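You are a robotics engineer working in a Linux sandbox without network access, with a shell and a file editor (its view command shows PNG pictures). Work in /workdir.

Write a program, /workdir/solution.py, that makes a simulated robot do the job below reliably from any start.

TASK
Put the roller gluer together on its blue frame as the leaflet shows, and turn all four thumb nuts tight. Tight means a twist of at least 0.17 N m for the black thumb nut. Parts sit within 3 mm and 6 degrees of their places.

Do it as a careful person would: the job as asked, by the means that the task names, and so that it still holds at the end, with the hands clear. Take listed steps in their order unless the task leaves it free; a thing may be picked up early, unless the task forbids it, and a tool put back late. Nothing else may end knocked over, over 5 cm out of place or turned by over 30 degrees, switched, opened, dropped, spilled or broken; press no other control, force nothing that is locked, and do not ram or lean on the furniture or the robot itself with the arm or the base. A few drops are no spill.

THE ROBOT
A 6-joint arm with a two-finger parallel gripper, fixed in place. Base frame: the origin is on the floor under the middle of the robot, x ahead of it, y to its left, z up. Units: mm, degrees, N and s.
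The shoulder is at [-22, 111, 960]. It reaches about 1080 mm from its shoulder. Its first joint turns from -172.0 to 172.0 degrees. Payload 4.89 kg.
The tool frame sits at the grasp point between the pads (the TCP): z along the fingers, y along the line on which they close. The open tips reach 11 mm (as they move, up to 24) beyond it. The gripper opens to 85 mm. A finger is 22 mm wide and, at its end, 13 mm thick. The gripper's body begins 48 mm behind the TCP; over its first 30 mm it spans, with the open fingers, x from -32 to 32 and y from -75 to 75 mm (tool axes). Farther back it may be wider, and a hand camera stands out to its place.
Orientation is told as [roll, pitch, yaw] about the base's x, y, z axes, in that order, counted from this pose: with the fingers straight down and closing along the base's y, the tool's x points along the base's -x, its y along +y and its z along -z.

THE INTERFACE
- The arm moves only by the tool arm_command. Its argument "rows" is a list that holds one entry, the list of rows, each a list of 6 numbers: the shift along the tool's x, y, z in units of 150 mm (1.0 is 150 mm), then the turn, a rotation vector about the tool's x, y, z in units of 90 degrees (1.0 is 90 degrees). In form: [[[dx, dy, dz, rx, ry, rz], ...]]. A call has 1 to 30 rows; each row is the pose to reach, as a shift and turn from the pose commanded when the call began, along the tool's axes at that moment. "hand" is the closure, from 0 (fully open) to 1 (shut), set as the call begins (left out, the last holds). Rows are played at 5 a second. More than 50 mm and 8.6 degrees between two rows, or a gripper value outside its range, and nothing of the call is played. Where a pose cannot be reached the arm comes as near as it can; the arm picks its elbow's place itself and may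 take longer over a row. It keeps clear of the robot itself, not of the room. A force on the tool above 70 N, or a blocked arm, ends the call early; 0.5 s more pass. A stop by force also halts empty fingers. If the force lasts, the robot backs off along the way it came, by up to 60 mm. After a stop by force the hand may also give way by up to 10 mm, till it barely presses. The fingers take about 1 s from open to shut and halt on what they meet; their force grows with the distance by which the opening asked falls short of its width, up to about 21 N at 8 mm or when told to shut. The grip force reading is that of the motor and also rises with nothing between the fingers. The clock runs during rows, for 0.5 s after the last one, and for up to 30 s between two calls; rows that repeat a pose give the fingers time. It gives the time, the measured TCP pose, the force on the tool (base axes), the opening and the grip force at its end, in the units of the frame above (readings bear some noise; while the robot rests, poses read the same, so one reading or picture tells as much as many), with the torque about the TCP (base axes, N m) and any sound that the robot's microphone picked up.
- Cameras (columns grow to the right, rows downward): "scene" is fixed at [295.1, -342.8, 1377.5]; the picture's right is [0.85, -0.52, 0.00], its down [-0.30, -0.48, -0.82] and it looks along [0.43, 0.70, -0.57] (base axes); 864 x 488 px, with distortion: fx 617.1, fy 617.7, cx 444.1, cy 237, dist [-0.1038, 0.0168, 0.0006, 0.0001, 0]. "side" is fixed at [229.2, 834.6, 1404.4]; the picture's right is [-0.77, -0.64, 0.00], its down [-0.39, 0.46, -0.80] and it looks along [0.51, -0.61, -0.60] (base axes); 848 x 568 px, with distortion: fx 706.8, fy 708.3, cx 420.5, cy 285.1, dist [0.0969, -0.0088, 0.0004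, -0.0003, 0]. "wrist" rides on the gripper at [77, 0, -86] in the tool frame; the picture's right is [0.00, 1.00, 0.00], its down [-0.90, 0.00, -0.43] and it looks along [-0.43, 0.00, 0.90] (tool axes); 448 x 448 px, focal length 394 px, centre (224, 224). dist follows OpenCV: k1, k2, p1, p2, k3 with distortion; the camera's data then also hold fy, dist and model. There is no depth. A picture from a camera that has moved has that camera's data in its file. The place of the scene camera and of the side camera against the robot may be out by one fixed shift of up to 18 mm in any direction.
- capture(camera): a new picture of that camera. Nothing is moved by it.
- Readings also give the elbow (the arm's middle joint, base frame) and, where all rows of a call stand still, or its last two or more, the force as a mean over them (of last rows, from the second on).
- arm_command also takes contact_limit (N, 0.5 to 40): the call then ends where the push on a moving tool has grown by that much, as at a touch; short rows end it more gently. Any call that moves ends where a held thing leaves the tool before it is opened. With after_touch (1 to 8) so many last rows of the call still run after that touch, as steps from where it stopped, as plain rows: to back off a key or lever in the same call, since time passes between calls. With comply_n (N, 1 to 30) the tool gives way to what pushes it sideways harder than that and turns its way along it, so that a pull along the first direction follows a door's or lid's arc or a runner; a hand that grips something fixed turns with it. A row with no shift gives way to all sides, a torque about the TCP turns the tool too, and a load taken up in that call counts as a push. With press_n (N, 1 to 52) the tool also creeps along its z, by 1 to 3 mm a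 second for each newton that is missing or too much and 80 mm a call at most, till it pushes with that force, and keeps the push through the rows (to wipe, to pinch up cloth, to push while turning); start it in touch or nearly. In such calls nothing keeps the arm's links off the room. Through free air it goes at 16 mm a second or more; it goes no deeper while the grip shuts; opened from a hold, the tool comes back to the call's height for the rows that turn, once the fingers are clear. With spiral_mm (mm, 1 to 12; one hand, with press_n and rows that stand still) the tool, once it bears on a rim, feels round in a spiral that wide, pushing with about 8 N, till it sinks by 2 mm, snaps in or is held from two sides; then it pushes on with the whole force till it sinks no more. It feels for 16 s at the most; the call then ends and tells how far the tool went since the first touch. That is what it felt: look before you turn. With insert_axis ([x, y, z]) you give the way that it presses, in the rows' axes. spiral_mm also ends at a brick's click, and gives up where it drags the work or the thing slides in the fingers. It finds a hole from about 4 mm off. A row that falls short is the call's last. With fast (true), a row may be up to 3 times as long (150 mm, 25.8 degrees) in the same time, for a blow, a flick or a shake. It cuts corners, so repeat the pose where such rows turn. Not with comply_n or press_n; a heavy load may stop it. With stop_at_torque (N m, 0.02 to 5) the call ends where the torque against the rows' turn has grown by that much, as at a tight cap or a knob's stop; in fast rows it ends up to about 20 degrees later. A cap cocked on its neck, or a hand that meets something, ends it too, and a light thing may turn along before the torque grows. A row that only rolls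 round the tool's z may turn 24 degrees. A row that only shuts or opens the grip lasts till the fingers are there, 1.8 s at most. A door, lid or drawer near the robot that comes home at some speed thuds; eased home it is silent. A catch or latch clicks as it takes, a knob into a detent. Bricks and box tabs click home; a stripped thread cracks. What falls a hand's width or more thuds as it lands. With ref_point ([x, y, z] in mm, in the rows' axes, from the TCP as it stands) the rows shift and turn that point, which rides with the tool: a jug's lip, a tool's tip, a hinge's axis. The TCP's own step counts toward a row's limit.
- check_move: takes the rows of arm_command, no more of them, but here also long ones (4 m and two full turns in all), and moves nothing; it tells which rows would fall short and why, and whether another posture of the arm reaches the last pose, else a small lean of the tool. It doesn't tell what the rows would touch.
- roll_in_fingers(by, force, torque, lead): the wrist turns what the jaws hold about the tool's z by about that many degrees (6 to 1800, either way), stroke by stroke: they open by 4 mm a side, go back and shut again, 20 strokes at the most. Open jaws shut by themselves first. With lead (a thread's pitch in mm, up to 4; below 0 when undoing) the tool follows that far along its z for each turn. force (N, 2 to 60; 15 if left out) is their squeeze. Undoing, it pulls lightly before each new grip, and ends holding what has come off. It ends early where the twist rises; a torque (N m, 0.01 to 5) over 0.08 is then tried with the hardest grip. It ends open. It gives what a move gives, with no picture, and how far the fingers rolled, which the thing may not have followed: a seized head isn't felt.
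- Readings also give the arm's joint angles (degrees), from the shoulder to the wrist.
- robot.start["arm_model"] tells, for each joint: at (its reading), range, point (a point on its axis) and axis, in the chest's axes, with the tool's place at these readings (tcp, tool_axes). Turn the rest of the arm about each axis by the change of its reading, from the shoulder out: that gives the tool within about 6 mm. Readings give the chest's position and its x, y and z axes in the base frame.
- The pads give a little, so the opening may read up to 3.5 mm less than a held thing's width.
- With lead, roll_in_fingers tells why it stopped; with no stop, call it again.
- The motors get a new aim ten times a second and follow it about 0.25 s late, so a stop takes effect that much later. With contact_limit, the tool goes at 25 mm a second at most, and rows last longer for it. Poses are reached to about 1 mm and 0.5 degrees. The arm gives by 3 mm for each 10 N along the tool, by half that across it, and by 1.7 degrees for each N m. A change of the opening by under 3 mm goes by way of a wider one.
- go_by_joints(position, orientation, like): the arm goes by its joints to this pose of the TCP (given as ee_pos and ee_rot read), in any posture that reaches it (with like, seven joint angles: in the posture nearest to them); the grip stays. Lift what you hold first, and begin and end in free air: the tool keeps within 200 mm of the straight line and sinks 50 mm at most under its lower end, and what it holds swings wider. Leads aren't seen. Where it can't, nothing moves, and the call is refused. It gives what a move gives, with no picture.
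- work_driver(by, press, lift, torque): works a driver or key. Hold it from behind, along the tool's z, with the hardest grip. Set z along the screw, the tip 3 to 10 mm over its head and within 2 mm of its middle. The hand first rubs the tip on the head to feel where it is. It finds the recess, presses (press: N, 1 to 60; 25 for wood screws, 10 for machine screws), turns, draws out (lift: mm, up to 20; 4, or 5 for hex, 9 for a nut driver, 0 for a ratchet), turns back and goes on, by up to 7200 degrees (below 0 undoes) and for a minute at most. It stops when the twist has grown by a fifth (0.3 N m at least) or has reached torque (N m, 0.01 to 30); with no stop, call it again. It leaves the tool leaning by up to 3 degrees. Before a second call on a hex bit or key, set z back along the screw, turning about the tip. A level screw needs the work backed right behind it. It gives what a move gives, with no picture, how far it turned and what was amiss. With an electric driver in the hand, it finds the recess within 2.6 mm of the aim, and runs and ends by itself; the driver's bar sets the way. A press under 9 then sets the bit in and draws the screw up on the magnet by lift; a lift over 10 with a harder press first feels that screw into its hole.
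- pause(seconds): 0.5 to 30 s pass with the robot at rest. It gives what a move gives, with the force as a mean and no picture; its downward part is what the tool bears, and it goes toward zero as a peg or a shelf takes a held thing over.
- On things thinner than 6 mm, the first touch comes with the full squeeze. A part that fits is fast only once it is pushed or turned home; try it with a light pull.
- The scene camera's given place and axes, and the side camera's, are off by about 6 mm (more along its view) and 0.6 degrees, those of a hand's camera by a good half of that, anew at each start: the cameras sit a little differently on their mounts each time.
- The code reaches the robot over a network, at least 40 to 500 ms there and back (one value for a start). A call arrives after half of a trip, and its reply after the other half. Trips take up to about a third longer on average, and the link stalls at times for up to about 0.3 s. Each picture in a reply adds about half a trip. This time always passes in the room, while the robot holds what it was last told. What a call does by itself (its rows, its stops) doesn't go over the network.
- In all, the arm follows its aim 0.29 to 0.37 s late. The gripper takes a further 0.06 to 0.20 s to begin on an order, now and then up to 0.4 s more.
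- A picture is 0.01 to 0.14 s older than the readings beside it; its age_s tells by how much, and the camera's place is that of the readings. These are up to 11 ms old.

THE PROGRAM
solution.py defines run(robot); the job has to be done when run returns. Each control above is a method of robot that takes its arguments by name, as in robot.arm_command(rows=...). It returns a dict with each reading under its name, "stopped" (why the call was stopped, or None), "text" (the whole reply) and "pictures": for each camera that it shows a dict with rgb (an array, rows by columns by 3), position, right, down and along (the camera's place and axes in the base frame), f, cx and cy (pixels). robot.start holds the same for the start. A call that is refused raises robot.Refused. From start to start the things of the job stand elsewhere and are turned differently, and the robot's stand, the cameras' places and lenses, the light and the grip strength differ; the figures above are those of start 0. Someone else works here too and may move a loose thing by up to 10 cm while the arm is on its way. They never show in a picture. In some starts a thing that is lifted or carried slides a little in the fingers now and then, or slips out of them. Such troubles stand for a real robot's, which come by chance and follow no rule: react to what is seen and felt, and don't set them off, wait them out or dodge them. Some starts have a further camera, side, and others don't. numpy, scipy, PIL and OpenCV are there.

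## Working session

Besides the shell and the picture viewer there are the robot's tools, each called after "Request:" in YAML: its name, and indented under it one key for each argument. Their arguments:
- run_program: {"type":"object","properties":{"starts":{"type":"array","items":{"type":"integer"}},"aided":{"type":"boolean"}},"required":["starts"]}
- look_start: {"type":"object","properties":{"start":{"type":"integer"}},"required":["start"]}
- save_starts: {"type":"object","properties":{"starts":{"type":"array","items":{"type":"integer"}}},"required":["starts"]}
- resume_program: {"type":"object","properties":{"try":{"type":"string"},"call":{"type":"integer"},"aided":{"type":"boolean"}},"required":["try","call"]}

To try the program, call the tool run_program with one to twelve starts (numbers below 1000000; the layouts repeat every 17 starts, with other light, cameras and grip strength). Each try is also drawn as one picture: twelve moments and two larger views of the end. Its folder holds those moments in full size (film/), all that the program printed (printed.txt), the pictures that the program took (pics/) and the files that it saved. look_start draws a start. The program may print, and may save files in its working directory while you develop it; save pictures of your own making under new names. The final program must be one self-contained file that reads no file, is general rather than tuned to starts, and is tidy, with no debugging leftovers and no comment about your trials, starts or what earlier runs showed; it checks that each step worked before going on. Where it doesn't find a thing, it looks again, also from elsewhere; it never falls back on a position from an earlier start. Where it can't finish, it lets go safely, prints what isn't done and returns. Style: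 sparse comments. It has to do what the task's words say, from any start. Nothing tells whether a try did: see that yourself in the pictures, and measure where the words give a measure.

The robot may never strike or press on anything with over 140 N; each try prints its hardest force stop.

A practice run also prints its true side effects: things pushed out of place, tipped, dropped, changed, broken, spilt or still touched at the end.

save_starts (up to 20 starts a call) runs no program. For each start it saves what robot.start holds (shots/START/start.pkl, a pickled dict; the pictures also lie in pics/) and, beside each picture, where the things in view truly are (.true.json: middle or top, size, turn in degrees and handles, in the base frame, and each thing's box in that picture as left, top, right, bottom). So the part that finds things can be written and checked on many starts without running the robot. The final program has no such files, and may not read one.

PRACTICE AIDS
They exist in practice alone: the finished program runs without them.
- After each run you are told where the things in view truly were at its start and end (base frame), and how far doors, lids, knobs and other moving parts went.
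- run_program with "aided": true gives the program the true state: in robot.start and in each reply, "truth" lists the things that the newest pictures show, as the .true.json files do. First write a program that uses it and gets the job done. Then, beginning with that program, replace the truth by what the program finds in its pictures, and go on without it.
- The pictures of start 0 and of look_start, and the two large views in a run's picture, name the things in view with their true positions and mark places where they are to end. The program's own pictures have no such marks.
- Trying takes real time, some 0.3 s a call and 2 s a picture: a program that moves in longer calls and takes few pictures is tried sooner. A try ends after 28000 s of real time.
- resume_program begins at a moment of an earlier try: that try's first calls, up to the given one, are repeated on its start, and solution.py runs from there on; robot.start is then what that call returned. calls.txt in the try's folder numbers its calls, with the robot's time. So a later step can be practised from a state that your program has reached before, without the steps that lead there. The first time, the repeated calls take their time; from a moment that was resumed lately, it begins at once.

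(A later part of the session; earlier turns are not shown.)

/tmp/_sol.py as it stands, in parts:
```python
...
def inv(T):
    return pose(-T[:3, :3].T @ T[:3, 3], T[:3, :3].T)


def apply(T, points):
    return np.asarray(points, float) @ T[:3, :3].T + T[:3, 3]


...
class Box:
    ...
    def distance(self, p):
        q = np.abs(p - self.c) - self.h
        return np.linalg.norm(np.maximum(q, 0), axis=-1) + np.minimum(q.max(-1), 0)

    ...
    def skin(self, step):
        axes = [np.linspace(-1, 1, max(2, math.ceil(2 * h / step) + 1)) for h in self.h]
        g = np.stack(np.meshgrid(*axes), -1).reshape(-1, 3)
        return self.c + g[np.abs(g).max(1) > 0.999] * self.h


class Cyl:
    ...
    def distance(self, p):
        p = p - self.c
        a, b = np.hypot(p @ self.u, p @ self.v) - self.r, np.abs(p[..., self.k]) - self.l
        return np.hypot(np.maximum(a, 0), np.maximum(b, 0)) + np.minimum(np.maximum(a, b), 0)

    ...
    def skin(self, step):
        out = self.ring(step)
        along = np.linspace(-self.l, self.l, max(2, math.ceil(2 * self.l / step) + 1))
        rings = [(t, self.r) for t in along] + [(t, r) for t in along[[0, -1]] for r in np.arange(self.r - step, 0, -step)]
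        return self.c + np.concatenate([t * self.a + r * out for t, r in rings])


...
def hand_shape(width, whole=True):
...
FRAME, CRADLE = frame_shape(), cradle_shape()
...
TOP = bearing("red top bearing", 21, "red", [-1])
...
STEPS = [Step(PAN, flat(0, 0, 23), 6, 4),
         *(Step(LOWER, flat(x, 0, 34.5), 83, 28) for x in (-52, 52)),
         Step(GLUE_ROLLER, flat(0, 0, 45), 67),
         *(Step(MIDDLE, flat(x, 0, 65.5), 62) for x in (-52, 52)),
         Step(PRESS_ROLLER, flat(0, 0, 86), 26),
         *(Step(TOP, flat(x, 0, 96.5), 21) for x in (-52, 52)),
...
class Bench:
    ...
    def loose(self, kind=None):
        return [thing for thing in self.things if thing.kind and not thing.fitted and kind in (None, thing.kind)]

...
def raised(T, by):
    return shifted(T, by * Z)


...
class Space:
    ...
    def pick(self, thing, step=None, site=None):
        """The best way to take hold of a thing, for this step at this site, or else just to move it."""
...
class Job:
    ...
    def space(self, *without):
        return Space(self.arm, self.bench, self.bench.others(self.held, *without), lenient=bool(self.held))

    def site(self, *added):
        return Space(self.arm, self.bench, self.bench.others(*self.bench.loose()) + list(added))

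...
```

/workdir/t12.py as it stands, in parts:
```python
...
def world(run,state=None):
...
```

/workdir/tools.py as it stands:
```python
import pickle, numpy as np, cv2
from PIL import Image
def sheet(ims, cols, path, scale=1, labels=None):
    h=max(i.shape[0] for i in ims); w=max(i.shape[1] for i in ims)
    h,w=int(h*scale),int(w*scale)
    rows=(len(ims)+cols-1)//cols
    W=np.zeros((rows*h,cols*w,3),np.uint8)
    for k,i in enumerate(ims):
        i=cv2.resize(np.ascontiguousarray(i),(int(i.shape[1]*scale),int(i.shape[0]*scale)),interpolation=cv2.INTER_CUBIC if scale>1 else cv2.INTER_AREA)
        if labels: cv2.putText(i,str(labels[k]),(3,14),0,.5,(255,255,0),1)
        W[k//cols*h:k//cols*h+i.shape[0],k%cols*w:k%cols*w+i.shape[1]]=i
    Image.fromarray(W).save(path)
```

```bash
cd /workdir && cat src/d_vision.py; cat hook.py; cat sm.py; cat lg.sh; cat t12.py; cat vw.py
```

```text
# ---------------------------------------------------------------- seeing

GIVEN_MOUNT = pose((76.8, 0, -86.13), turn((-19.98, -19.98, 88.39), 1))
BENCH_GREEN = np.array([100.0, 121.0, 96.0])
# Each paint's weight, its mean redness, yellowness and brightness, and the lower triangle of its scatter.
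PALETTE = [
    ("bench", 11.27, (-5.5, 3.8, 59.3), (0.5, 0.0, 0.5, -0.2, 0.0, 0.8)),
    ("bench", 0.73, (-5.0, 3.7, 55.2), (1.1, 0.1, 0.8, 0.0, -0.1, 1.7)),
    ("blue", 0.98, (-5.2, -7.9, 52.9), (2.3, 2.0, 1.7, -0.3, -0.1, 2.4)),
    ("blue", 3.02, (-4.4, -7.3, 58.4), (2.4, 2.7, 1.5, 1.1, 0.3, 2.6)),
    ("wood", 2.32, (10.8, 15.5, 60.7), (1.7, 1.1, 1.4, -0.4, 0.1, 2.0)),
    ("wood", 0.68, (9.6, 15.6, 54.3), (3.1, 2.2, 1.5, 0.7, 0.1, 2.0)),
    ("pale", 0.02, (-1.5, 3.3, 56.2), (2.0, 0.1, 1.7, 0.5, 0.0, 1.7)),
    ("pale", 0.72, (1.1, 3.9, 60.0), (1.6, 1.3, 1.6, 0.2, -0.2, 2.7)),
    ("pale", 0.47, (1.3, 4.0, 64.9), (1.4, 1.2, 1.9, -0.1, 0.2, 1.5)),
    ("pale", 0.28, (-0.8, -0.2, 65.9), (1.5, 1.3, 1.9, 0.6, 0.0, 1.3)),
    ("black", 0.2, (1.0, 2.9, 48.7), (2.0, 1.4, 2.0, 0.1, 0.5, 2.0)),
    ("black", 0.8, (1.6, 2.6, 55.2), (1.2, 0.5, 1.2, 1.0, 0.4, 3.0)),
    ("brass", 0.6, (10.8, 27.5, 58.0), (2.5, 2.0, 2.1, -1.2, 0.3, 2.7)),
    ("brass", 0.24, (4.5, 21.6, 52.5), (3.0, 1.1, 4.3, 0.8, -0.3, 1.8)),
    ("brass", 0.16, (0.7, 8.7, 64.5), (2.6, 5.8, 5.0, -0.7, -0.3, 1.7)),
    ("yellow", 0.28, (8.9, 32.0, 57.3), (2.3, 1.5, 2.9, -1.0, 1.1, 2.5)),
    ("yellow", 0.72, (4.9, 27.1, 63.4), (3.1, 3.7, 2.8, -0.5, 0.0, 1.1)),
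    ("orange", 1.0, (22.7, 24.6, 58.0), (5.1, 5.3, 3.0, -0.9, 0.1, 3.4)),
    ("red", 1.0, (33.7, 19.3, 57.3), (6.7, 3.4, 1.1, -0.3, -1.1, 3.7)),
    ("green", 1.0, (-18.5, 10.6, 57.0), (2.6, -0.7, 1.1, 0.2, 0.1, 2.3)),
    ("purple", 1.0, (10.4, -10.0, 59.9), (1.8, -1.3, 1.5, -0.1, 1.0, 2.4)),
]
PAINTS = list(dict.fromkeys(paint for paint, *_ in PALETTE))


def sample(image, uv, how=cv2.INTER_LINEAR):
    flat_uv = uv.reshape(len(uv), -1, 2).astype(np.float32)
    found = cv2.remap(image, flat_uv[..., 0], flat_uv[..., 1], how, borderMode=cv2.BORDER_REPLICATE)
    return found.reshape(uv.shape[:-1] + image.shape[2:])


def balanced(rgb):
    """The picture with its colours scaled so that the bench, where it does not shine, has its usual green."""
    for _ in range(3):
        pixels = rgb[::3, ::3].reshape(-1, 3)
        r, g, b = np.log(pixels + 2).T
        greenish = (g - r > 0.04) & (g - b > 0.02) & (g - r < 0.45)
        if greenish.sum() > 100:
            rgb = rgb * (BENCH_GREEN / np.median(pixels[greenish & (g - r >= np.median((g - r)[greenish]))], 0))
    return rgb.astype(np.float32)


def features(rgb):
    r, g, b = np.moveaxis(np.clip(rgb, 0, 255), -1, 0)
    total = r + g + b + 60
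    return np.array([100 * (r - g) / total, 100 * ((r + g) / 2 - b) / total, 10 * np.log(total)])


def sheen(colour):
    """How the bench's colour strays from the usual one across the picture, as a smooth surface."""
    small = colour[:, 4::8, 4::8] - features(BENCH_GREEN)[:, None, None]
    v, u = np.meshgrid(*(np.linspace(-1, 1, n) for n in small.shape[1:]), indexing="ij")
    terms = np.array([(u ** i * v ** j).ravel() for i in range(5) for j in range(5 - i)]).T
    stray = small.reshape(3, -1).T
    fit = np.zeros_like(stray)
    for scale in (1.5, 1.2, 1.0, 0.8, 0.8):
        weight = np.exp(-(((stray - fit) / (scale, 0.8 * scale, 1.5 * scale)) ** 2).sum(1) / 2)[:, None]
        fit = terms @ np.linalg.solve(terms.T @ (weight * terms) + 3 * np.eye(terms.shape[1]), terms.T @ (weight * stray))
    fit = np.clip(fit, (-2, -2, -3), (3.6, 2, 3)).T.reshape(small.shape).astype(np.float32)
    return np.array([cv2.resize(plane, colour.shape[:0:-1]) for plane in fit])


class View:
    """A picture and its camera. A hand camera's view follows later changes to its mount."""

    def __init__(self, picture, origin, mount=None, width=85.0):
        self.f = np.array([picture["f"], picture.get("fy", picture["f"])])
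        self.centre = np.array([picture["cx"], picture["cy"]]) - 0.5
        rgb = picture["rgb"]
        if "dist" in picture:
            K = np.array([[self.f[0], 0, self.centre[0]], [0, self.f[1], self.centre[1]], [0, 0, 1]])
            rgb = cv2.undistort(rgb, K, np.array(picture["dist"], float))
        self.rgb = balanced(cv2.GaussianBlur(rgb.astype(np.float32), (0, 0), 0.6))
        self.size = np.array(rgb.shape[1::-1])
        axes = np.column_stack([picture[k] for k in ("right", "down", "along")])
        self.tool = origin @ pose(picture["position"], Rotation.from_matrix(axes).as_matrix()) @ inv(GIVEN_MOUNT)
        self.mount = GIVEN_MOUNT if mount is None else mount
        self.fingers = None if mount is None else hand_shape(round(width), False)

    @property
    def T(self):
        return self.tool @ self.mount

    @property
    def eye(self):
        return self.T[:3, 3]

    def likeness(self):
        """For each paint and pixel, from 0 to 1, how well the paint could explain the pixel."""
        colour = features(self.rgb)
        colour, matt = colour.reshape(3, -1), (colour - sheen(colour)).reshape(3, -1)
        density = np.zeros((len(PAINTS), colour.shape[1]), np.float32)
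        for paint, weight, mean, lower in PALETTE:
            L = np.zeros((3, 3), np.float32)
            L[np.tril_indices(3)] = lower
            z = np.linalg.inv(L) @ ((matt if paint == "bench" else colour) - np.float32(mean)[:, None])
            density[PAINTS.index(paint)] += weight * (1 + (z * z).sum(0) / 6) ** -4.5 / L.diagonal().prod()
        return (density / (0.8 * density + 0.2 * density.sum(0) + 1e-6)).reshape(-1, *self.rgb.shape[:2])

    def project(self, p):
        q = apply(inv(self.T), p)
        return q[..., :2] / np.maximum(q[..., 2:], 1) * self.f + self.centre

    def rays(self, uv):
        d = np.concatenate([(uv - self.centre) / self.f, np.ones_like(uv[..., :1])], -1) @ self.T[:3, :3].T
        return d / np.linalg.norm(d, axis=-1, keepdims=True)

    def at_height(self, uv, z):
        d = self.rays(np.asarray(uv, float))
        return self.eye + d * (z - self.eye[2]) / np.minimum(d[..., 2:], -0.05)

    def shows(self, p, others=(), border=3):
        uv = self.project(p)
        shown = ((uv > border) & (uv < self.size - 1 - border)).all(1)
        if not shown.any():
            return shown
        eye, middle = self.eye, p[shown].mean(0)
        way, spread = unit(middle - eye), np.linalg.norm(p[shown] - middle, axis=1).max()
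        for thing in [Thing(self.fingers, self.tool), *others] if self.fingers else others:
            to = thing.T[:3, 3] - eye
            if to @ to - (to @ way) ** 2 < (thing.shape.radius + spread) ** 2 and shown.any():
                shown[shown] = ~thing.hides(eye, p[shown])
        return shown

    def nearest_edges(self, uv, n, reach):
        """For each pixel, the way along n to the likeliest edge within reach, and that edge's contrast."""
        step = 0.25 if reach < 3 else 0.5
        half = round(0.75 / step + 0.1)
        s = np.arange(-reach - 1, reach + 1.01, step)
        line, along = uv[:, None] + s[:, None] * n[:, None], (n[:, ::-1] * [1, -1])[:, None]
        profile = sum(sample(self.rgb, line + k * along, cv2.INTER_CUBIC) for k in (-1, 0, 1)) / 3
        g, s = np.linalg.norm(profile[:, 2 * half:] - profile[:, :-2 * half], axis=2), s[half:-half]
        a, b, c = g[:, :-2], g[:, 1:-1], g[:, 2:]
        peaks = b * (b >= a) * (b >= c)
        i, j = np.arange(len(g)), (np.minimum(peaks, 40) ** 0.5 * np.exp(-(s[1:-1] / reach) ** 2)).argmax(1)
        a, b, c = a[i, j], b[i, j], c[i, j]
        return s[j + 1] + step * np.clip(0.5 * (a - c) / np.minimum(a - 2 * b + c, -1e-6), -1, 1), peaks[i, j]


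class Edges:
    """How far a shape's edges lie from those in a view, and how that changes with its pose and the camera's."""

    def __init__(self, view, shape, T, reach, others=()):
        p, t, _ = shape.seen_edges(apply(inv(T), view.eye))
        p, t = apply(T, p), t @ T[:3, :3].T
        uv = view.project(p)
        along = view.project(p + t) - uv
        length = np.linalg.norm(along, axis=1)
        keep = view.shows(p, others) & (length > 0.35 * view.f[0] / norm(T[:3, 3] - view.eye))
        p, uv, n = p[keep], uv[keep], (along[keep] / length[keep, None])[:, ::-1] * [1, -1]
        self.count = len(p)
        self.off, contrast = view.nearest_edges(uv, n, reach) if len(p) else np.zeros((2, 0))
        self.weight = np.clip(contrast / 30, 0, 1) ** 2 * (contrast > 7)
        self.found = int(((contrast > 9) & (np.abs(self.off) < 1.2)).sum())
        q = apply(inv(view.T), p)
        g = np.column_stack([n, -(n * q[:, :2]).sum(1) / q[:, 2]]) * view.f[0] / q[:, 2:]
        outer = g @ view.T[:3, :3].T
        self.by_pose = np.column_stack([outer, np.radians(np.cross(p - T[:3, 3], outer))])
        self.by_camera = -np.column_stack([g, np.radians(np.cross(q, g))])


def solve(J, off, weight, scale, prior, drift):
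    """A robust least-squares step; prior is the information that pulls the earlier drift back."""
    step = np.zeros(J.shape[1])
    for _ in range(5):
        w = weight / (1 + ((off - J @ step) / scale) ** 2)
        step = np.linalg.solve(J.T @ (J * w[:, None]) + prior, J.T @ (w * off) - prior @ drift)
    return step


def leeway(shift, swing, axes=np.eye(3)):
    """How far a pose may be out, along and about the given axes."""
    return np.kron(np.eye(2), axes) * np.r_[np.broadcast_to(shift, 3), np.broadcast_to(swing, 3)]


def refine(shape, T, views, spread, others=(), reaches=(4, 3, 2, 1.5)):
    """Fits a pose to edges; also returns how many edge points were found and how many looked for."""
    prior, drift = np.linalg.inv(spread @ spread.T + 1e-4 * np.eye(6)), np.zeros(6)
    for reach in reaches:
        seen = [Edges(view, shape, T, reach, others) for view in views]
        J, off, weight = (np.concatenate([getattr(e, k) for e in seen]) for k in ("by_pose", "off", "weight"))
        step = solve(J, off, weight, max(0.4, reach / 4), prior, drift)
        T, drift = nudged(T, step), drift + step
    return T, sum(e.found for e in seen), sum(e.count for e in seen)


def calibrate(mount, F, views, reaches):
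    """Corrects the camera's mount in place, from views of the frame; returns the frame's pose and the share of edges found."""
    prior = np.diag(np.array([9, 9, 9, 0.01, 0.01, 9, 5, 5, 5, 1, 1, 1]) ** -2.0)
    for reach in reaches:
        seen = [Edges(view, FRAME, F, reach) for view in views]
        J, K, off, weight = (np.concatenate([getattr(e, k) for e in seen]) for k in ("by_pose", "by_camera", "off", "weight"))
        step = solve(np.hstack([J, K]), off, weight, max(0.4, reach / 4), prior, np.zeros(12))
        F = nudged(F, step[:6])
        mount[:] = mount @ pose(step[6:9], turn(step[9:], 1))
    return F, sum(e.found for e in seen) / max(sum(e.count for e in seen), 1)


class Stencil:
    """The points of a shape that a view shows, with a halo round them, to score nearby poses by colour."""

    def __init__(self, view, shape, T, others=(), cells=26):
        self.view = view
        uv = np.clip(view.project(apply(T, shape.corners)), -100, view.size + 100)
        pitch = max(1.0, math.sqrt(np.prod(np.ptp(uv, axis=0))) / cells)
        halo = max(4.5, 1.5 * pitch)
        axes = [np.arange(a - halo, b + halo, pitch) for a, b in zip(uv.min(0), uv.max(0))]
        o, d = apply(inv(T), view.eye), view.rays(np.stack(np.meshgrid(*axes), -1)) @ T[:3, :3]
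        depth, solid = shape.cast(o, d)
        away, nearest = ndimage.distance_transform_edt(~np.isfinite(depth), return_indices=True)
        depth, solid = depth[tuple(nearest)], solid[tuple(nearest)]
        keep = ((away == 0) | (away * pitch >= 2) & (away * pitch <= halo)) & np.isfinite(depth)
        points, inside, solid = o + d[keep] * depth[keep, None], away[keep] == 0, solid[keep]
        shown = view.shows(apply(T, points), others, border=1)
        self.share = (shown & inside).sum() / max(inside.sum(), 1)
        self.points, self.inside = points[shown], inside[shown]
        self.paints = np.array([PAINTS.index(s.paint) for s in shape.solids])[solid[shown]]
        self.weights = np.where(self.inside, 1 / max(self.inside.sum(), 1), -1 / max((~self.inside).sum(), 1))

    def values(self, poses, paints):
        view, M = self.view, (inv(self.view.T) @ poses).astype(np.float32)
        x, y, z = (M[:, :3, :3] @ self.points.T.astype(np.float32) + M[:, :3, 3:]).transpose(1, 0, 2)
        u, v = (np.clip((w / z * float(view.f[i]) + float(view.centre[i] + 0.5)).astype(int), 0, view.size[i] - 1)
                for i, w in enumerate((x, y)))
        return view.likeness.take((paints * view.size[1] + v) * view.size[0] + u)

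    def score(self, poses):
        return self.values(poses, self.paints) @ self.weights

    def ground(self, T, others):
        """For each point of the halo, whether it shows the bench or a known thing."""
        halo = apply(T, self.points[~self.inside])
        known = ~self.view.shows(self.view.eye + 3 * (halo - self.view.eye), others, border=0)
        return known | (self.values(T[None], 0)[0, ~self.inside] > 0.3)


def scattered(T, d):
    poses = np.tile(T, (len(d), 1, 1))
    poses[:, :3, :3] = Rotation.from_rotvec(d[:, 3:], degrees=True).as_matrix() @ T[:3, :3]
    poses[:, :3, 3] += d[:, :3]
    return poses


def colour_score(stencils, poses):
    return sum(s.share * s.score(poses) for s in stencils) / max(sum(s.share for s in stencils), 0.3)


def search(shape, T, views, spread, others=(), rounds=3):
    """Fits a pose by colour, from further off than edges allow."""
    rng = np.random.default_rng(0)
    for _ in range(rounds):
        stencils = [Stencil(view, shape, T, others) for view in views]
        mean, width = np.zeros(spread.shape[1]), 1.0
        for _ in range(3):
            d = mean + width * rng.normal(size=(90, len(mean)))
            d[0] = mean
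            scores = colour_score(stencils, scattered(T, d @ spread.T))
            best = d[np.argsort(-scores)[:10]]
            mean, width = best.mean(0), best.std(0) + 0.15 * width
        T, spread = nudged(T, spread @ mean), 0.5 * spread
    return T, scores.max()


def scan(shape, view, poses, reach, others=()):
    """Slides each pose about by up to reach, and returns them with their scores, best first."""
    steps = np.linspace(-reach, reach, 9)
    d = np.array([(x, y, 0, 0, 0, 0) for x in steps for y in steps])
    found = []
    for T in poses:
        moved = scattered(T, d)
        scores = colour_score([Stencil(view, shape, T, others, cells=20)], moved)
        found.append((scores.max(), moved[scores.argmax()]))
    return sorted(found, key=lambda item: -item[0])


def blobs(view, paint, radius, height):
    """Places at this height where the view shows a patch of the paint of about this radius, each with its contrast."""
    small = [cv2.resize(view.likeness[PAINTS.index(p)], None, fx=0.25, fy=0.25, interpolation=cv2.INTER_AREA)
             for p in (paint, "bench", "blue", "wood")]
    r = 0.25 * radius * view.f[0] / norm(view.at_height(view.centre, height) - view.eye)
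    response = cv2.GaussianBlur(small[0], (0, 0), 0.6 * r) - cv2.GaussianBlur(small[0], (0, 0), 1.5 * r)
    response *= 0.2 + cv2.GaussianBlur(np.minimum(sum(small[1:]), 1), (0, 0), 1.5 * r)
    v, u = np.nonzero((response == ndimage.maximum_filter(response, 2 * round(r / 2) + 3)) & (response > 0.06))
    return list(zip(response[v, u], view.at_height(np.column_stack([u, v]) * 4 + 1.5, height)))
# development hook: logging, overlays, state for resume
import pickle, os, time
from PIL import Image
np.set_printoptions(suppress=True, precision=2, linewidth=200)
RESUME = None; LIMIT = [2700]
LOG = open('log.txt', 'w')
TRUTH = [None]; CALLS = [0]; T0 = time.time(); NV = [0]
def log(*a):
    print(f'[{CALLS[0]} {time.time()-T0:.0f}s]', *a, file=LOG, flush=True)
class Spy:
    def __init__(s, r): s._r = r; s.start = r.start; s.Refused = r.Refused
    def __getattr__(s, k):
        f = getattr(s._r, k)
        def g(**kw):
            CALLS[0] += 1
            if time.time() - T0 > LIMIT[0]: LIMIT[0] = 1e9; raise Unfinished('DEV TIME LIMIT')
            r = f(**kw)
            if r.get('truth'): TRUTH[0] = r['truth']
            if k not in ('capture', 'pause') and (r.get('stopped') and 'as was asked' not in r['stopped'] or k != 'arm_command' or 'spiral_mm' in kw or 'reach' in r['text'] or 'sound' in r['text'].lower() or 'heard' in r['text'].lower()):
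                log('  ', k, {a: b for a, b in kw.items() if a != 'rows'}, '->', ' | '.join(l for l in r['text'].split('\n') if not l.startswith(('clock','ee_','joint','elbow','chest','contact_f','ft_','grip_w','grasp_f')))[:500])
            return r
        return g
def brief(v):
    if isinstance(v, Thing): return f'<{v.kind.name} {v.T[:3,3].round(1)}>'
    if isinstance(v, Step): return f'<step {v.kind.name} {v.goal[:3,3]}>'
    if isinstance(v, Plan): return f'<plan c{v.cost:.0f} w{v.width:.0f}/{v.opening:.0f} G{v.G[:3,3].round(0)} t{tilt(v.G):.0f}>'
    if isinstance(v, Seat): return f'<seat c{v.cost:.0f} up{v.above:.1f}>'
    if isinstance(v, (bool, np.bool_, int, float, str)) or v is None: return str(v)
    return '.'
def trace(cls, name):
    f = getattr(cls, name)
    def g(self, *a, **k):
        log(name, *map(brief, a))
        try: r = f(self, *a, **k)
        except Exception as e:
            log('  !!', name, type(e).__name__, e); raise
        if r is not None: log('  =', name, brief(r))
        return r
    setattr(cls, name, g)
for n in 'take close_in lay_down set_aside uncover insert lower recover start_thread tighten seek withdraw'.split():
    if hasattr(Job, n): trace(Job, n)
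trace(Bench, 'lose')
_look = Arm.look
def look(self):
    v = _look(self); NV[0] += 1; v.n = NV[0]; v.call = CALLS[0]
    return v
Arm.look = look
def overlay(view, shape, T, name):
    K = 2; im = cv2.resize(np.clip(view.rgb, 0, 255).astype('u1'), None, fx=K, fy=K, interpolation=cv2.INTER_CUBIC)
    p = apply(T, shape.seen_edges(apply(inv(T), view.eye))[0]); p = p[view.shows(p)]
    for u in (view.project(p) + .5) * K - .5: cv2.circle(im, (int(round(u[0])), int(round(u[1]))), 0, (255, 0, 255), -1)
    Image.fromarray(im).save(name, quality=92)
LAST = []
_S = Sighting.__init__
def S(self, *a, **k):
    _S(self, *a, **k); LAST.append(self)
Sighting.__init__ = S
def q(): return ' '.join(f'({s.colour:.2f} {s.edges:.2f} {s.ground:.2f} sh{s.share:.1f})' for s in LAST)
def dump(job): return dict(things=[(t.kind and t.kind.name, t.T, t.fitted) for t in job.bench.things], held=job.held and job.bench.things.index(job.held), hold=job.hold)
JOB = [None]
def keep(view, what, **k):
    pickle.dump(dict(rgb=view.rgb.astype('f2'), tool=view.tool, mount=view.mount, width=JOB[0].arm.width, what=what, truth=TRUTH[0], **dump(JOB[0]), **k), open(f'v{view.n:03d}_{what}.pkl', 'wb'))
_vo = Job.view_of
def view_of(self, *a, **k):
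    v = _vo(self, *a, **k); keep(v, 'seek'); log('   view', v.n, np.array(a[0]).round(), 'missing', [k.name for k in self.bench.missing()]); return v
Job.view_of = view_of
_stock = Bench.stock
def stock(self, views, fallen=None):
    tumbled = fallen is not None; old = list(self.things); _stock(self, views, fallen); new = [t for t in self.things if t not in old]
    if len(old) > 2 and new: log('   found', tumbled, *[brief(t) + f' up{t.T[2,:3].round(2)}' for t in new])
Bench.stock = stock
_accept = Job.accept
def accept(self, step, thing):
    T = thing.T; r = _accept(self, step, thing)
    if r or gap(T, step.goal)[0] < 30: log('ACCEPT' if r else 'REJECT', len(self.done), step.kind.name, (T - step.goal)[:3, 3])
    return r
Job.accept = accept
_follow = Bench.follow
def follow(self, thing, views, *a, **k):
    LAST.clear(); T = thing.T
    if len(views) == 1: keep(views[0], 'follow', index=self.things.index(thing))
    r = _follow(self, thing, views, *a, **k)
    log('   follow', [v.n for v in views], thing.kind.name, r, q(), 'd', (thing.T - T)[:3, 3], rotvec(thing.T[:3, :3] @ T[:3, :3].T).round(1))
    overlay(views[-1], thing.shape, thing.T, f'o{views[-1].n:03d}.jpg')
    return r
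Bench.follow = follow
_held = Job.sight_held
def held(self, view):
    LAST.clear(); H = self.hold; keep(view, 'held'); r = _held(self, view)
    F, a, b = refine(FRAME, np.eye(4), [view], leeway((1, 1, .1), .05), self.bench.things[1:])
    log('   held', view.n, r, q(), 'd', (self.hold - H)[:3, 3], rotvec(self.hold[:3, :3] @ H[:3, :3].T).round(1), 'w', self.arm.width, 'frame', F[:3, 3], a, b)
    overlay(view, self.held.shape, view.tool @ self.hold, f'o{view.n:03d}.jpg')
    return r
Job.sight_held = held
_play = Arm.play
def play(self, poses, **k):
    r = _play(self, poses, **k); T = poses[-1]
    if 'contact_limit' in k or 'press_n' in k or not r: log('      play', r, 'to', T[:3, 3], 'err', (self.tool - T)[:3, 3], f'{gap(self.tool, T)[1]:.2f} f', self.force.round(1))
    return r
Arm.play = play
PROBE = False
_lower = Job.lower
def lower(self, step, place, above):
    r = _lower(self, step, place, above); arm = self.arm
    log('      at', (arm.tool @ self.hold - place)[:3, 3], 'shift', (place - step.goal)[:3, 3])
    if r and PROBE and step.kind is not NUT:
        A = arm.tool; B = raised(A, 2); out = []
        for d in ((1.5, 0, 0), (-1.5, 0, 0), (0, 1.5, 0), (0, -1.5, 0)):
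            arm.play([raised(B, 1.5), shifted(B, d), shifted(B, d)]); arm.note(self.robot.pause(seconds=.5))
            out.append(f'{(arm.tool @ self.hold - place)[:2, 3]} f{arm.force[:2].round(1)}')
        log('      probe', *out); arm.play([raised(B, 2), A, A], contact_limit=5)
    return r
Job.lower = lower
def save_state(job):
    a = job.arm
    pickle.dump(dict(dump(job), bare=job.bench.bare, covered=job.bench.covered, foreign=job.bench.foreign, done=len(job.done), grip_width=job.grip_width,
                     arm=(a.origin, a.mount, a.offsets, a.shoulder), nv=NV[0]), open(f'state{CALLS[0]:04d}.pkl', 'wb'))
def load_state(job, path):
    d = pickle.load(open(path, 'rb')); K = {k.name: k for k in KINDS}; b, a = job.bench, job.arm
    for n, T, fitted in d['things'][1:]:
        b.things.append(Thing(K[n].shape if n else CRADLE, T, K.get(n))); b.things[-1].fitted = fitted
    b.bare, b.covered, b.foreign, job.done, job.grip_width, job.hold = d['bare'], d['covered'], d['foreign'], STEPS[:d['done']], d['grip_width'], d['hold']
    job.held = b.things[d['held']] if d['held'] else None
    a.origin, a.mount, a.offsets, a.shoulder = d['arm']; NV[0] = d['nv']; CALLS[0] = int(path[-8:-4])
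for n in ('fetch', 'insert'):
    def wrap(f):
        def g(self, *a):
            save_state(self); return f(self, *a)
        return g
    setattr(Job, n, wrap(getattr(Job, n)))
_survey = Job.survey
def survey(self):
    JOB[0] = self
    if RESUME:
        load_state(self, RESUME); self.arm.note(self.robot.pause(seconds=.5)); self.arm.look(); return
    _survey(self); pickle.dump(self.robot.start.get('truth'), open('truth0.pkl', 'wb')); log('survey', len(self.bench.things), 'missing', [k.name for k in self.bench.missing()], 'mount', self.arm.mount[:3, 3], 'origin', inv(self.arm.origin)[:3, 3])
Job.survey = survey
_run = run
def run(robot):
    r = Spy(robot)
    if RESUME: r.start = dict(pickle.load(open('/workdir/shots/0/start.pkl', 'rb')), **robot.start)
    try: _run(r)
    except Exception:
        import traceback; log(traceback.format_exc()); raise
    log('END done', len(JOB[0].done)); print('done', len(JOB[0].done), 'calls', CALLS[0], f'{time.time()-T0:.0f}s')
# sm.py RUNGLOB : one line per step, anomalies only
import sys,glob,re,os
short=lambda s: re.sub(r'(brass|white|red|orange|green|silver|yellow|cream|purple|black) ','',s)
for d in sorted(sum((glob.glob('runs/'+a) for a in sys.argv[1:]),[])):
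    if not os.path.exists(d+'/log.txt'): continue
    out=[]; ev=[]; mode=None; n=0
    for l in open(d+'/log.txt'):
        m=re.match(r'\[(\d+) (\d+)s\]\s*(.*)',l)
        if not m: ev.append('TRACEBACK'); continue
        c,t,s=int(m[1]),int(m[2]),short(m[3]); s=re.sub(r' +',' ',s).replace('[ ','[')
        w=s.split()[0] if s else ''
        if w in('lower','close_in','lay_down','recover','start_thread','tighten','insert','take'): mode=w; n=0
        if w=='play':
            n+=1
            if mode=='lower' and n==2: ev.append(f'hang@{hang}')
            if mode=='lower' and n>2: ev.append('j')
            if mode=='close_in' and n>2: ev.append('re')
            e=re.search(r'err \[(.*?)\]',s); hang=f'{float(e[1].split()[2])-2.5:.0f}'
        elif w=='arm_command' and 'spiral' in s: ev.append('spiral')
        elif w=='arm_command' and 'left the tool' in s: ev.append(f'SLIP#{c}')
        elif w=='arm_command' and ('leant' in s or 'blocked' in s or 'above 70' in s or 'force on the tool rose' in s): ev.append(f'PRESS#{c}')
        elif w=='arm_command' and 'out of reach' in s: ev.append(f'REACH#{c}')
        elif w in('set_aside','uncover','lose'): ev.append(f'{w}({s.split()[2]})#{c}')
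        elif w in('lay_down','recover'): ev.append(f'{w}#{c}')
        elif w=='view': ev.append('v')
        elif w=='found': ev.append('found'+('T' if 'True' in s else ''))
        elif w=='held':
            if 'False' in s: ev.append('blind')
            else:
                e=re.search(r'd \[(.*?)\] \[(.*?)\]',s); a=[abs(float(x)) for x in e[1].split()]; b=[abs(float(x)) for x in e[2].split()]
                if max(a)>1.8 or max(b)>2: ev.append(f'slid({max(a):.0f},{max(b):.0f}d)')
        elif w=='=' and 'False' in s and s.split()[1] in('take','lower','start_thread'): ev.append(f'{s.split()[1]}X#{c}')
        elif w=='REJECT': ev.append(f'REJECT#{c}')
        elif w=='roll_in_fingers' and 'rose to the torque' not in s and 'rolled: 1050' not in s: ev.append(f'roll?#{c}')
        elif w=='ACCEPT':
            e=re.search(r'\[(.*?)\]',s); a=max(abs(float(x)) for x in e[1].split())
            if a>1.6: ev.append(f'off{a:.1f}')
            if ev: out.append(f'{s.split()[1]}:'+' '.join(ev)); ev=[]
        elif w=='survey':
            if 'missing []' not in s: ev.append('MISSING')
        elif w=='END': ev.append(s+f' {t}s')
    print(d[5:],'|',(' | '.join(out)+' | '+' '.join(ev))[:1100])
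#!/bin/bash
# lg.sh run from to : condensed log between call numbers
awk -v a=${2:-0} -v b=${3:-99999} '{n=substr($1,2)+0; if(n>=a&&n<=b) print}' /workdir/runs/$1/log.txt | sed -E 's/<step [^>]*> ?//; s/ +/ /g; s/\[ /[/g; s/ \]/]/g; s/-0\. /0 /g; s/(brass|white|red|orange|green|silver|yellow|cream|purple|black) //g; s/mean force: [^|]*\|//' | grep -v -E '^\[[0-9]+ [0-9]+s\] (= take True|= lower True|insert $|= tighten|= insert)' | cut -c1-${4:-200}
from dev import *
import sys
def world(run,state=None):
    n=int(run.split('start')[1]); st=ld.start(n if os.path.exists(f'shots/{n}') else n%17)
    class Fake: start=st
    job=Job(Fake); fs=sorted(glob.glob(f'runs/{run}/state*.pkl')); f=fs[0] if state is None else [x for x in fs if int(x[-8:-4])<=state][-1]
    d=pickle.load(open(f,'rb')); b,a=job.bench,job.arm
    for nm,T,fitted in d['things'][1:]:
        b.things.append(Thing(KN[nm].shape if nm else CRADLE,T,KN.get(nm))); b.things[-1].fitted=fitted
    b.bare,b.covered,b.foreign,job.done,job.grip_width,job.hold=d['bare'],d['covered'],d['foreign'],STEPS[:d['done']],d['grip_width'],d['hold']
    job.held=b.things[d['held']] if d['held'] else None
    a.origin,a.mount,a.offsets,a.shoulder=d['arm']; return job
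import os
if __name__=='__main__':
    job=world('021_start46'); a=job.arm; pan=job.bench.loose(PAN)[0]; sp=job.space(); p=sp.pick(pan,STEPS[0],job.site()); T=pan.T@p.G
    T=raised(T,9); print(T, a.shoulder, a.slack(T), sp.arm_overlap(T))
    B=a.bones(T)
    for q in B: print(q, FRAME.distance(q[None])[0].round(1))
    print(json.dumps(job.robot.start['arm_model'])[:1500])
# vw.py run n n n ... : sheet of saved views (overlay if there is one)
import sys,glob,pickle,numpy as np,cv2
from PIL import Image
from tools import sheet
run=sys.argv[1]; ims=[]; ns=[int(a) for a in sys.argv[2:]]
for n in ns:
    o=glob.glob(f'runs/{run}/o{n:03d}.jpg'); v=glob.glob(f'runs/{run}/v{n:03d}_*.pkl')
    if o and not any('seek' in f for f in v): im=cv2.resize(np.array(Image.open(o[0])),(448,448),interpolation=cv2.INTER_AREA)
    elif v: im=np.clip(pickle.load(open(v[0],'rb'))['rgb'].astype('f4'),0,255).astype('u1')
    else: im=np.array(Image.open(sorted(glob.glob(f'runs/{run}/pics/*wrist.png'))[n]).convert('RGB'))
    ims.append(im)
sheet(ims,min(3,len(ims)),'/tmp/a.png',labels=ns)
```

```bash
cd /workdir && python sm.py '022*'; ls runs/022_start45 | head -5; grep -n "take <red" runs/022_start45/log.txt | head; ls runs/022_start45/film
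```

```text
022_start39 | 9:hang@5 j j j j j j j lowerX#137 hang@5 j j j j j j j lowerX#149 hang@9 | 11:hang@11 j | start_threadX#207 lowerX#207 SLIP#209 recover#209 lose(nut)#211 v foundT blind lay_down#242 recover#252 lay_down#277 lose(nut)#283 takeX#283 v v v v v v v v v v v v v v v v foundT blind blind blind blind blind blind blind blind lay_down#347 recover#360 slid(3,0d) lay_down#385 start_threadX#405 lowerX#405 SLIP#407 recover#407 lose(nut)#409 v v v v v foundT blind blind blind blind blind blind blind blind lay_down#449 recover#464 lay_down#489 recover#502 recover#504 lose(nut)#506 v v v v v v v v v v v v v v v v v v v v v lay_down#560 END done 12 2127s
022_start40 | 7:off1.8 | 8:SLIP#114 recover#114 lose(bearing)#116 v found | 9:slid(3,0d) | 13:roll?#196 | END done 18 1828s
022_start41 | 1:lay_down#25 | 4:hang@3 REJECT#81 REJECT#81 | 6:hang@59 j j j j j | 9:takeX#154 v lose(bearing)#157 found re | 16:spiral hang@19 | END done 18 1949s
022_start42 | 1:v v v v v v MISSING spiral hang@6 | 4:v v v v v found v v v v v v v v v v v v lose(plate)#109 found v found | 7:takeX#152 v lose(roller)#155 found | 14:roll?#263 | END done 18 2156s
022_start45 | 4:set_aside(roller)#58 lay_down#63 lose(roller)#70 takeX#70 v found | 5:hang@16 j | 6:REJECT#112 REJECT#112 slid(2,5d) | takeX#155 v takeX#161 v takeX#167 v takeX#173 v takeX#179 v takeX#185 v takeX#191 v takeX#197 v takeX#203 v takeX#209 v takeX#215 v takeX#221 v takeX#227 v takeX#233 v takeX#239 v takeX#245 v takeX#251 v takeX#257 v takeX#263 v takeX#269 v takeX#275 v takeX#281 v takeX#287 v takeX#293 v takeX#299 v takeX#305 v takeX#311 v takeX#317 v takeX#323 v takeX#329 END done 8 1500s
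022_start47 | 1:v v v v v v MISSING slid(1,3d) spiral lowerX#47 slid(2,6d) REJECT#58 REJECT#58 REJECT#71 REJECT#71 hang@3 REJECT#89 REJECT#89 spiral hang@5 j j j j j j j j REJECT#115 REJECT#115 REJECT#132 REJECT#132 slid(1,2d) spiral lowerX#146 slid(1,7d) slid(2,8d) spiral hang@5 j j j j j j j j lowerX#166 spiral hang@4 j j j j j j j j lowerX#180 slid(2,0d) lay_down#183 | v v v v v v v v v v v v v v v v v v END done 6 1288s
022_start48 | 2:takeX#39 v lose(bearing)#42 found REJECT#54 REJECT#54 set_aside(bearing)#54 lay_down#63 hang@53 j j | 7:recover#145 lose(roller)#147 v found | 15:slid(3,0d) | END done 18 1885s
022_start63 | 1:lay_down#34 set_aside(roller)#38 lay_down#44 | 3:hang@80 j j j | 6:lay_down#125 | 9:lay_down#172 | 11:spiral hang@15 | start_threadX#302 lowerX#302 SLIP#304 recover#304 lose(nut)#306 v v v v v v v v v foundT SLIP#338 recover#338 lose(nut)#340 v lose(nut)#344 v v v v v v v v v v v v v v v v v v v v v v v v v v v found v lose(nut)#407 v v v v v v v v v v END done 16 1973s
calls.txt
film
film.png
log.txt
o011.jpg
142:[140 681s] take <red top bearing [-220.7   36.5   10.5]> <plan c8 w19/32 G[ 0. -8. 24.] t0> <step red top bearing [-52.    0.   96.5]> .
157:[152 722s] take <red top bearing [-54.7 -91.5  10.5]> <plan c18 w19/32 G[ 0.  0. 32.] t0> <step red top bearing [52.   0.  96.5]> .
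165:[158 744s] take <red top bearing [-54.8 -91.   10.5]> <plan c20 w19/32 G[ 0. -4. 32.] t0> <step red top bearing [52.   0.  96.5]> .
173:[164 766s] take <red top bearing [-54.9 -90.9  10.5]> <plan c20 w19/32 G[ 0.  4. 32.] t0> <step red top bearing [52.   0.  96.5]> .
181:[170 785s] take <red top bearing [-55.  -91.4  10.5]> <plan c17 w19/32 G[ 0. -8. 32.] t0> <step red top bearing [52.   0.  96.5]> .
189:[176 806s] take <red top bearing [-54.9 -91.1  10.5]> <plan c21 w19/32 G[ 0.  8. 32.] t0> <step red top bearing [52.   0.  96.5]> .
197:[182 825s] take <red top bearing [-55.  -91.1  10.5]> <plan c24 w19/32 G[  0. -14.  32.] t0> <step red top bearing [52.   0.  96.5]> .
205:[188 845s] take <red top bearing [-54.9 -91.2  10.5]> <plan c25 w19/32 G[ 0. 14. 32.] t0> <step red top bearing [52.   0.  96.5]> .
213:[194 871s] take <red top bearing [-55.1 -91.8  10.5]> <plan c26 w19/32 G[ 0.  7. 33.] t5> <step red top bearing [52.   0.  96.5]> .
221:[200 896s] take <red top bearing [-54.9 -91.5  10.5]> <plan c29 w19/26 G[ 0. -3. 33.] t5> <step red top bearing [52.   0.  96.5]> .
00_0s.png
01_31s.png
02_95s.png
03_134s.png
04_176s.png
05_264s.png
06_333s.png
07_464s.png
08_580s.png
09_737s.png
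10_1028s.png
11_1088s.png
```

```bash
cd /workdir && ./lg.sh 022_start45 150 215 220; sed -n 150,160p runs/022_start45/calls.txt | cut -c1-300
```

```text
[152 717s] follow [41] top bearing True (0.80 0.99 0.80 sh0.8) d [-0.27 0.16 -0.72] [0.2 -1.9 0.]
[152 717s] ACCEPT 8 top bearing [-0.27 -0.15 -0.08]
[152 722s] take <top bearing [-54.7 -91.5 10.5]> <plan c18 w19/32 G[0. 0. 32.] t0> .
[154 728s] follow [42] top bearing True (0.78 1.00 0.43 sh1.0) d [-0.04 0.49 0.] [0 0 0.1]
[154 728s] close_in .
[155 731s] play False to [-54.79 -90.97 42.46] err [-0.69 0.37 6.16] 0.11 f [-0.4 -0.8 0.7]
[155 731s] = close_in False
[155 731s] = take False
[155 731s] seek
[158 738s] view 43 [-55. -91. 0.] missing []
[158 744s] take <top bearing [-54.8 -91. 10.5]> <plan c20 w19/32 G[0. -4. 32.] t0> .
[160 752s] follow [44] top bearing True (0.74 1.00 0.39 sh1.0) d [-0.11 0.09 0.] [0 0. -0.]
[160 752s] close_in .
[161 756s] play False to [-54.43 -94.86 42.46] err [-0.04 -0.05 6.14] 0.23 f [-0.4 1.2 0.7]
[161 756s] = close_in False
[161 756s] = take False
[161 756s] seek
[164 762s] view 45 [-55. -91. 0.] missing []
[164 766s] take <top bearing [-54.9 -90.9 10.5]> <plan c20 w19/32 G[0. 4. 32.] t0> .
[166 772s] follow [46] top bearing True (0.82 0.99 0.52 sh1.0) d [-0.11 -0.5 -0.] [0. 0 0.1]
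[166 772s] close_in .
[167 776s] play False to [-55.47 -87.41 42.46] err [-0.2 0.41 6.05] 0.25 f [-0.1 0.1 -0.1]
[167 776s] = close_in False
[167 776s] = take False
[167 776s] seek
[170 782s] view 47 [-55. -91. 0.] missing []
[170 785s] take <top bearing [-55. -91.4 10.5]> <plan c17 w19/32 G[0. -8. 32.] t0> .
[172 792s] follow [48] top bearing True (0.81 1.00 0.46 sh1.0) d [0.08 0.29 -0.] [0 0 -0.]
[172 792s] close_in .
[173 796s] play False to [-53.98 -99.04 42.46] err [0.11 0.52 6.04] 0.38 f [-0.1 -0.2 1.1]
[173 796s] = close_in False
[173 796s] = take False
[173 796s] seek
[176 802s] view 49 [-55. -91. 0.] missing []
[176 806s] take <top bearing [-54.9 -91.1 10.5]> <plan c21 w19/32 G[0. 8. 32.] t0> .
[178 813s] follow [50] top bearing True (0.80 1.00 0.45 sh1.0) d [-0.04 0.03 0.] [0. 0. -0.]
[178 813s] close_in .
[179 815s] play False to [-55.89 -83.12 42.46] err [0.02 0.31 6.17] 0.31 f [-0.3 -0.3 0.7]
[179 815s] = close_in False
[179 815s] = take False
[179 815s] seek
[182 821s] view 51 [-55. -91. 0.] missing []
[182 825s] take <top bearing [-55. -91.1 10.5]> <plan c24 w19/32 G[0. -14. 32.] t0> .
[184 832s] follow [52] top bearing True (0.76 1.00 0.38 sh1.0) d [0.02 -0.14 -0.] [0 0 0.1]
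[184 832s] close_in .
[185 835s] play False to [-53.28 -105.11 42.46] err [-0.5 0.39 6.04] 0.59 f [0. 0.4 1.1]
[185 835s] = close_in False
[185 835s] = take False
[185 835s] seek
[188 841s] view 53 [-55. -91. 0.] missing []
[188 845s] take <top bearing [-54.9 -91.2 10.5]> <plan c25 w19/32 G[0. 14. 32.] t0> .
[190 855s] follow [54] top bearing True (0.86 0.98 0.55 sh1.0) d [-0.17 -0.56 -0.] [0 0. -0.2]
[190 855s] close_in .
[191 858s] play False to [-56.71 -77.86 42.46] err [-0.36 0.75 6.07] 0.38 f [-0.1 0.2 1.]
[191 858s] = close_in False
[191 858s] = take False
[191 858s] seek
[194 865s] view 55 [-55. -92. 0.] missing []
[194 871s] take <top bearing [-55.1 -91.8 10.5]> <plan c26 w19/32 G[0. 7. 33.] t5> .
[196 879s] follow [56] top bearing True (0.83 0.97 0.52 sh1.0) d [0.19 0.29 0.] [0. 0. -0.1]
[196 879s] close_in .
[197 881s] play False to [-55.69 -84.63 43.42] err [-0.08 -0.18 5.4] 0.21 f [1. -0.6 0.4]
[197 881s] = close_in False
[197 881s] = take False
[197 881s] seek
[200 888s] view 57 [-55. -91. 0.] missing []
[200 896s] take <top bearing [-54.9 -91.5 10.5]> <plan c29 w19/26 G[0. -3. 33.] t5> .
[202 906s] follow [58] top bearing True (0.83 0.99 0.53 sh1.0) d [-0.14 -0.28 -0.] [0 0 -0.2]
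[202 906s] close_in .
[203 909s] play False to [-54.73 -94.66 43.77] err [0.06 -0.25 7.14] 0.38 f [0.2 -0.3 0.6]
[203 909s] = close_in False
[203 909s] = take False
[203 909s] seek
[206 916s] view 59 [-55. -92. 0.] missing []
[206 923s] take <top bearing [-55. -91.8 10.5]> <plan c29 w19/26 G[0. -7. 33.] t5> .
[208 932s] follow [60] top bearing True (0.88 0.99 0.58 sh1.0) d [-0.04 -0.25 0.] [0. 0 0.5]
[208 932s] close_in .
[209 935s] play False to [-54.28 -98.86 43.42] err [-0.59 -0.26 7.29] 0.25 f [0.1 -0.4 1.]
[209 935s] = close_in False
[209 935s] = take False
[209 935s] seek
[212 943s] view 61 [-55. -92. 0.] missing []
[212 950s] take <top bearing [-55.1 -92. 10.5]> <plan c27 w19/32 G[0. 11. 33.] t5> .
[214 961s] follow [62] top bearing True (0.88 0.97 0.60 sh1.0) d [0.01 0.16 -0.] [0 0. -0.5]
[214 961s] close_in .
[215 965s] play False to [-56.28 -81.04 43.07] err [-0.59 0.52 5.66] 0.30 f [0.1 -0.5 1.4]
[215 965s] = close_in False
[215 965s] = take False
[215 965s] seek
150 401.5 s arm_command
151 403.7 s arm_command
152 404.0 s capture
153 411.2 s arm_command
154 411.4 s capture
155 415.8 s arm_command
156 417.2 s arm_command
157 420.8 s arm_command
158 421.0 s capture
159 429.2 s arm_command
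160 429.5 s capture
```

View /workdir/runs/022_start45/film/09_737s.png

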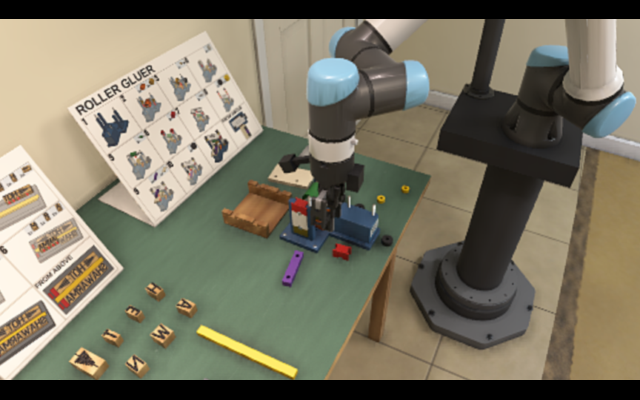

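```bash
cd /workdir && python vw.py 022_start45 42 43 56 && cat > t16.py <<'E'
from t12 import *
job=world('022_start45',152); a=job.arm; b=job.bench
th=[t for t in b.loose(TOP)][0]; sp=job.space(); p=sp.pick(th,STEPS[8],job.site()); T=th.T@p.G
print(T.round(2), p.opening)
T=raised(T,6.1)
H=hand_shape(32)
for t in b.things:
    d=H.distance(apply(inv(T)@t.T,t.shape.skin)); i=d.argmin()
    if d[i]<30: print(t.kind and t.kind.name, d[i].round(1), 'at world',apply(t.T,t.shape.skin[i]).round(1),'tool',apply(inv(T)@t.T,t.shape.skin[i]).round(1))
P=apply(inv(T),FRAME.skin); d=H.distance(P)
for i in np.argsort(d)[:400:20]: print(d[i].round(1), FRAME.skin[i].round(1), P[i].round(1))
E
OMP_NUM_THREADS=1 python t16.py
```

```text
[[  0.12  -0.99  -0.   -54.75]
 [ -0.99  -0.12   0.   -91.46]
 [ -0.     0.    -1.    42.46]
 [  0.     0.     0.     1.  ]] 32.2
None 5.0 at world [ 23.1 -68.3  86.6] tool [-14. -80. -38.]
red top bearing 7.5 at world [-44.1 -99.7  21. ] tool [ 9.4 -9.6 27.6]
5.0 [ 23.1 -68.3  86.6] [-14. -80. -38.]
8.3 [ 23.3 -66.8  75.6] [-15.5 -80.4 -27.1]
9.1 [ -7.9 -73.   58.6] [-12.9 -48.7 -10. ]
10.4 [ 28.7 -69.2  86.6] [-12.5 -85.4 -38. ]
11.5 [ 27.2 -65.3  75.6] [-16.5 -84.4 -27.1]
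12.8 [-11.6 -81.   54.7] [ -5.4 -44.   -6.2]
13.2 [-11.6 -92.8  35.6] [  6.4 -42.7  12.9]
13.8 [-11.6 -96.8  20.3] [ 10.3 -42.2  28.2]
14.2 [ 23.1 -68.3  68.3] [-14.  -80.  -19.7]
14.7 [ -11.6 -100.8   20.3] [ 14.2 -41.7  28.2]
15.5 [ -4.1 -61.2  58.6] [-24.2 -53.8 -10. ]
16.0 [-53.2 -22.2 129.3] [-68.7  -9.5 -80.7]
16.5 [ 27.2 -65.3  68.3] [-16.5 -84.4 -19.7]
17.3 [-11.6 -61.2  54.7] [-25.1 -46.3  -6.2]
18.1 [ 24.8 -70.7  64.6] [-11.5 -81.4 -16.1]
18.5 [-11.6 -73.   16.5] [-13.3 -44.9  32. ]
18.9 [-53.2 -22.2 122. ] [-68.7  -9.5 -73.4]
19.7 [  11.  -100.8   58.6] [ 16.8 -64.2 -10. ]
20.2 [ -15.  -105.6   10.3] [ 18.6 -37.9  38.3]
21.0 [-53.7 -17.1 129.3] [-73.7  -9.6 -80.7]
```

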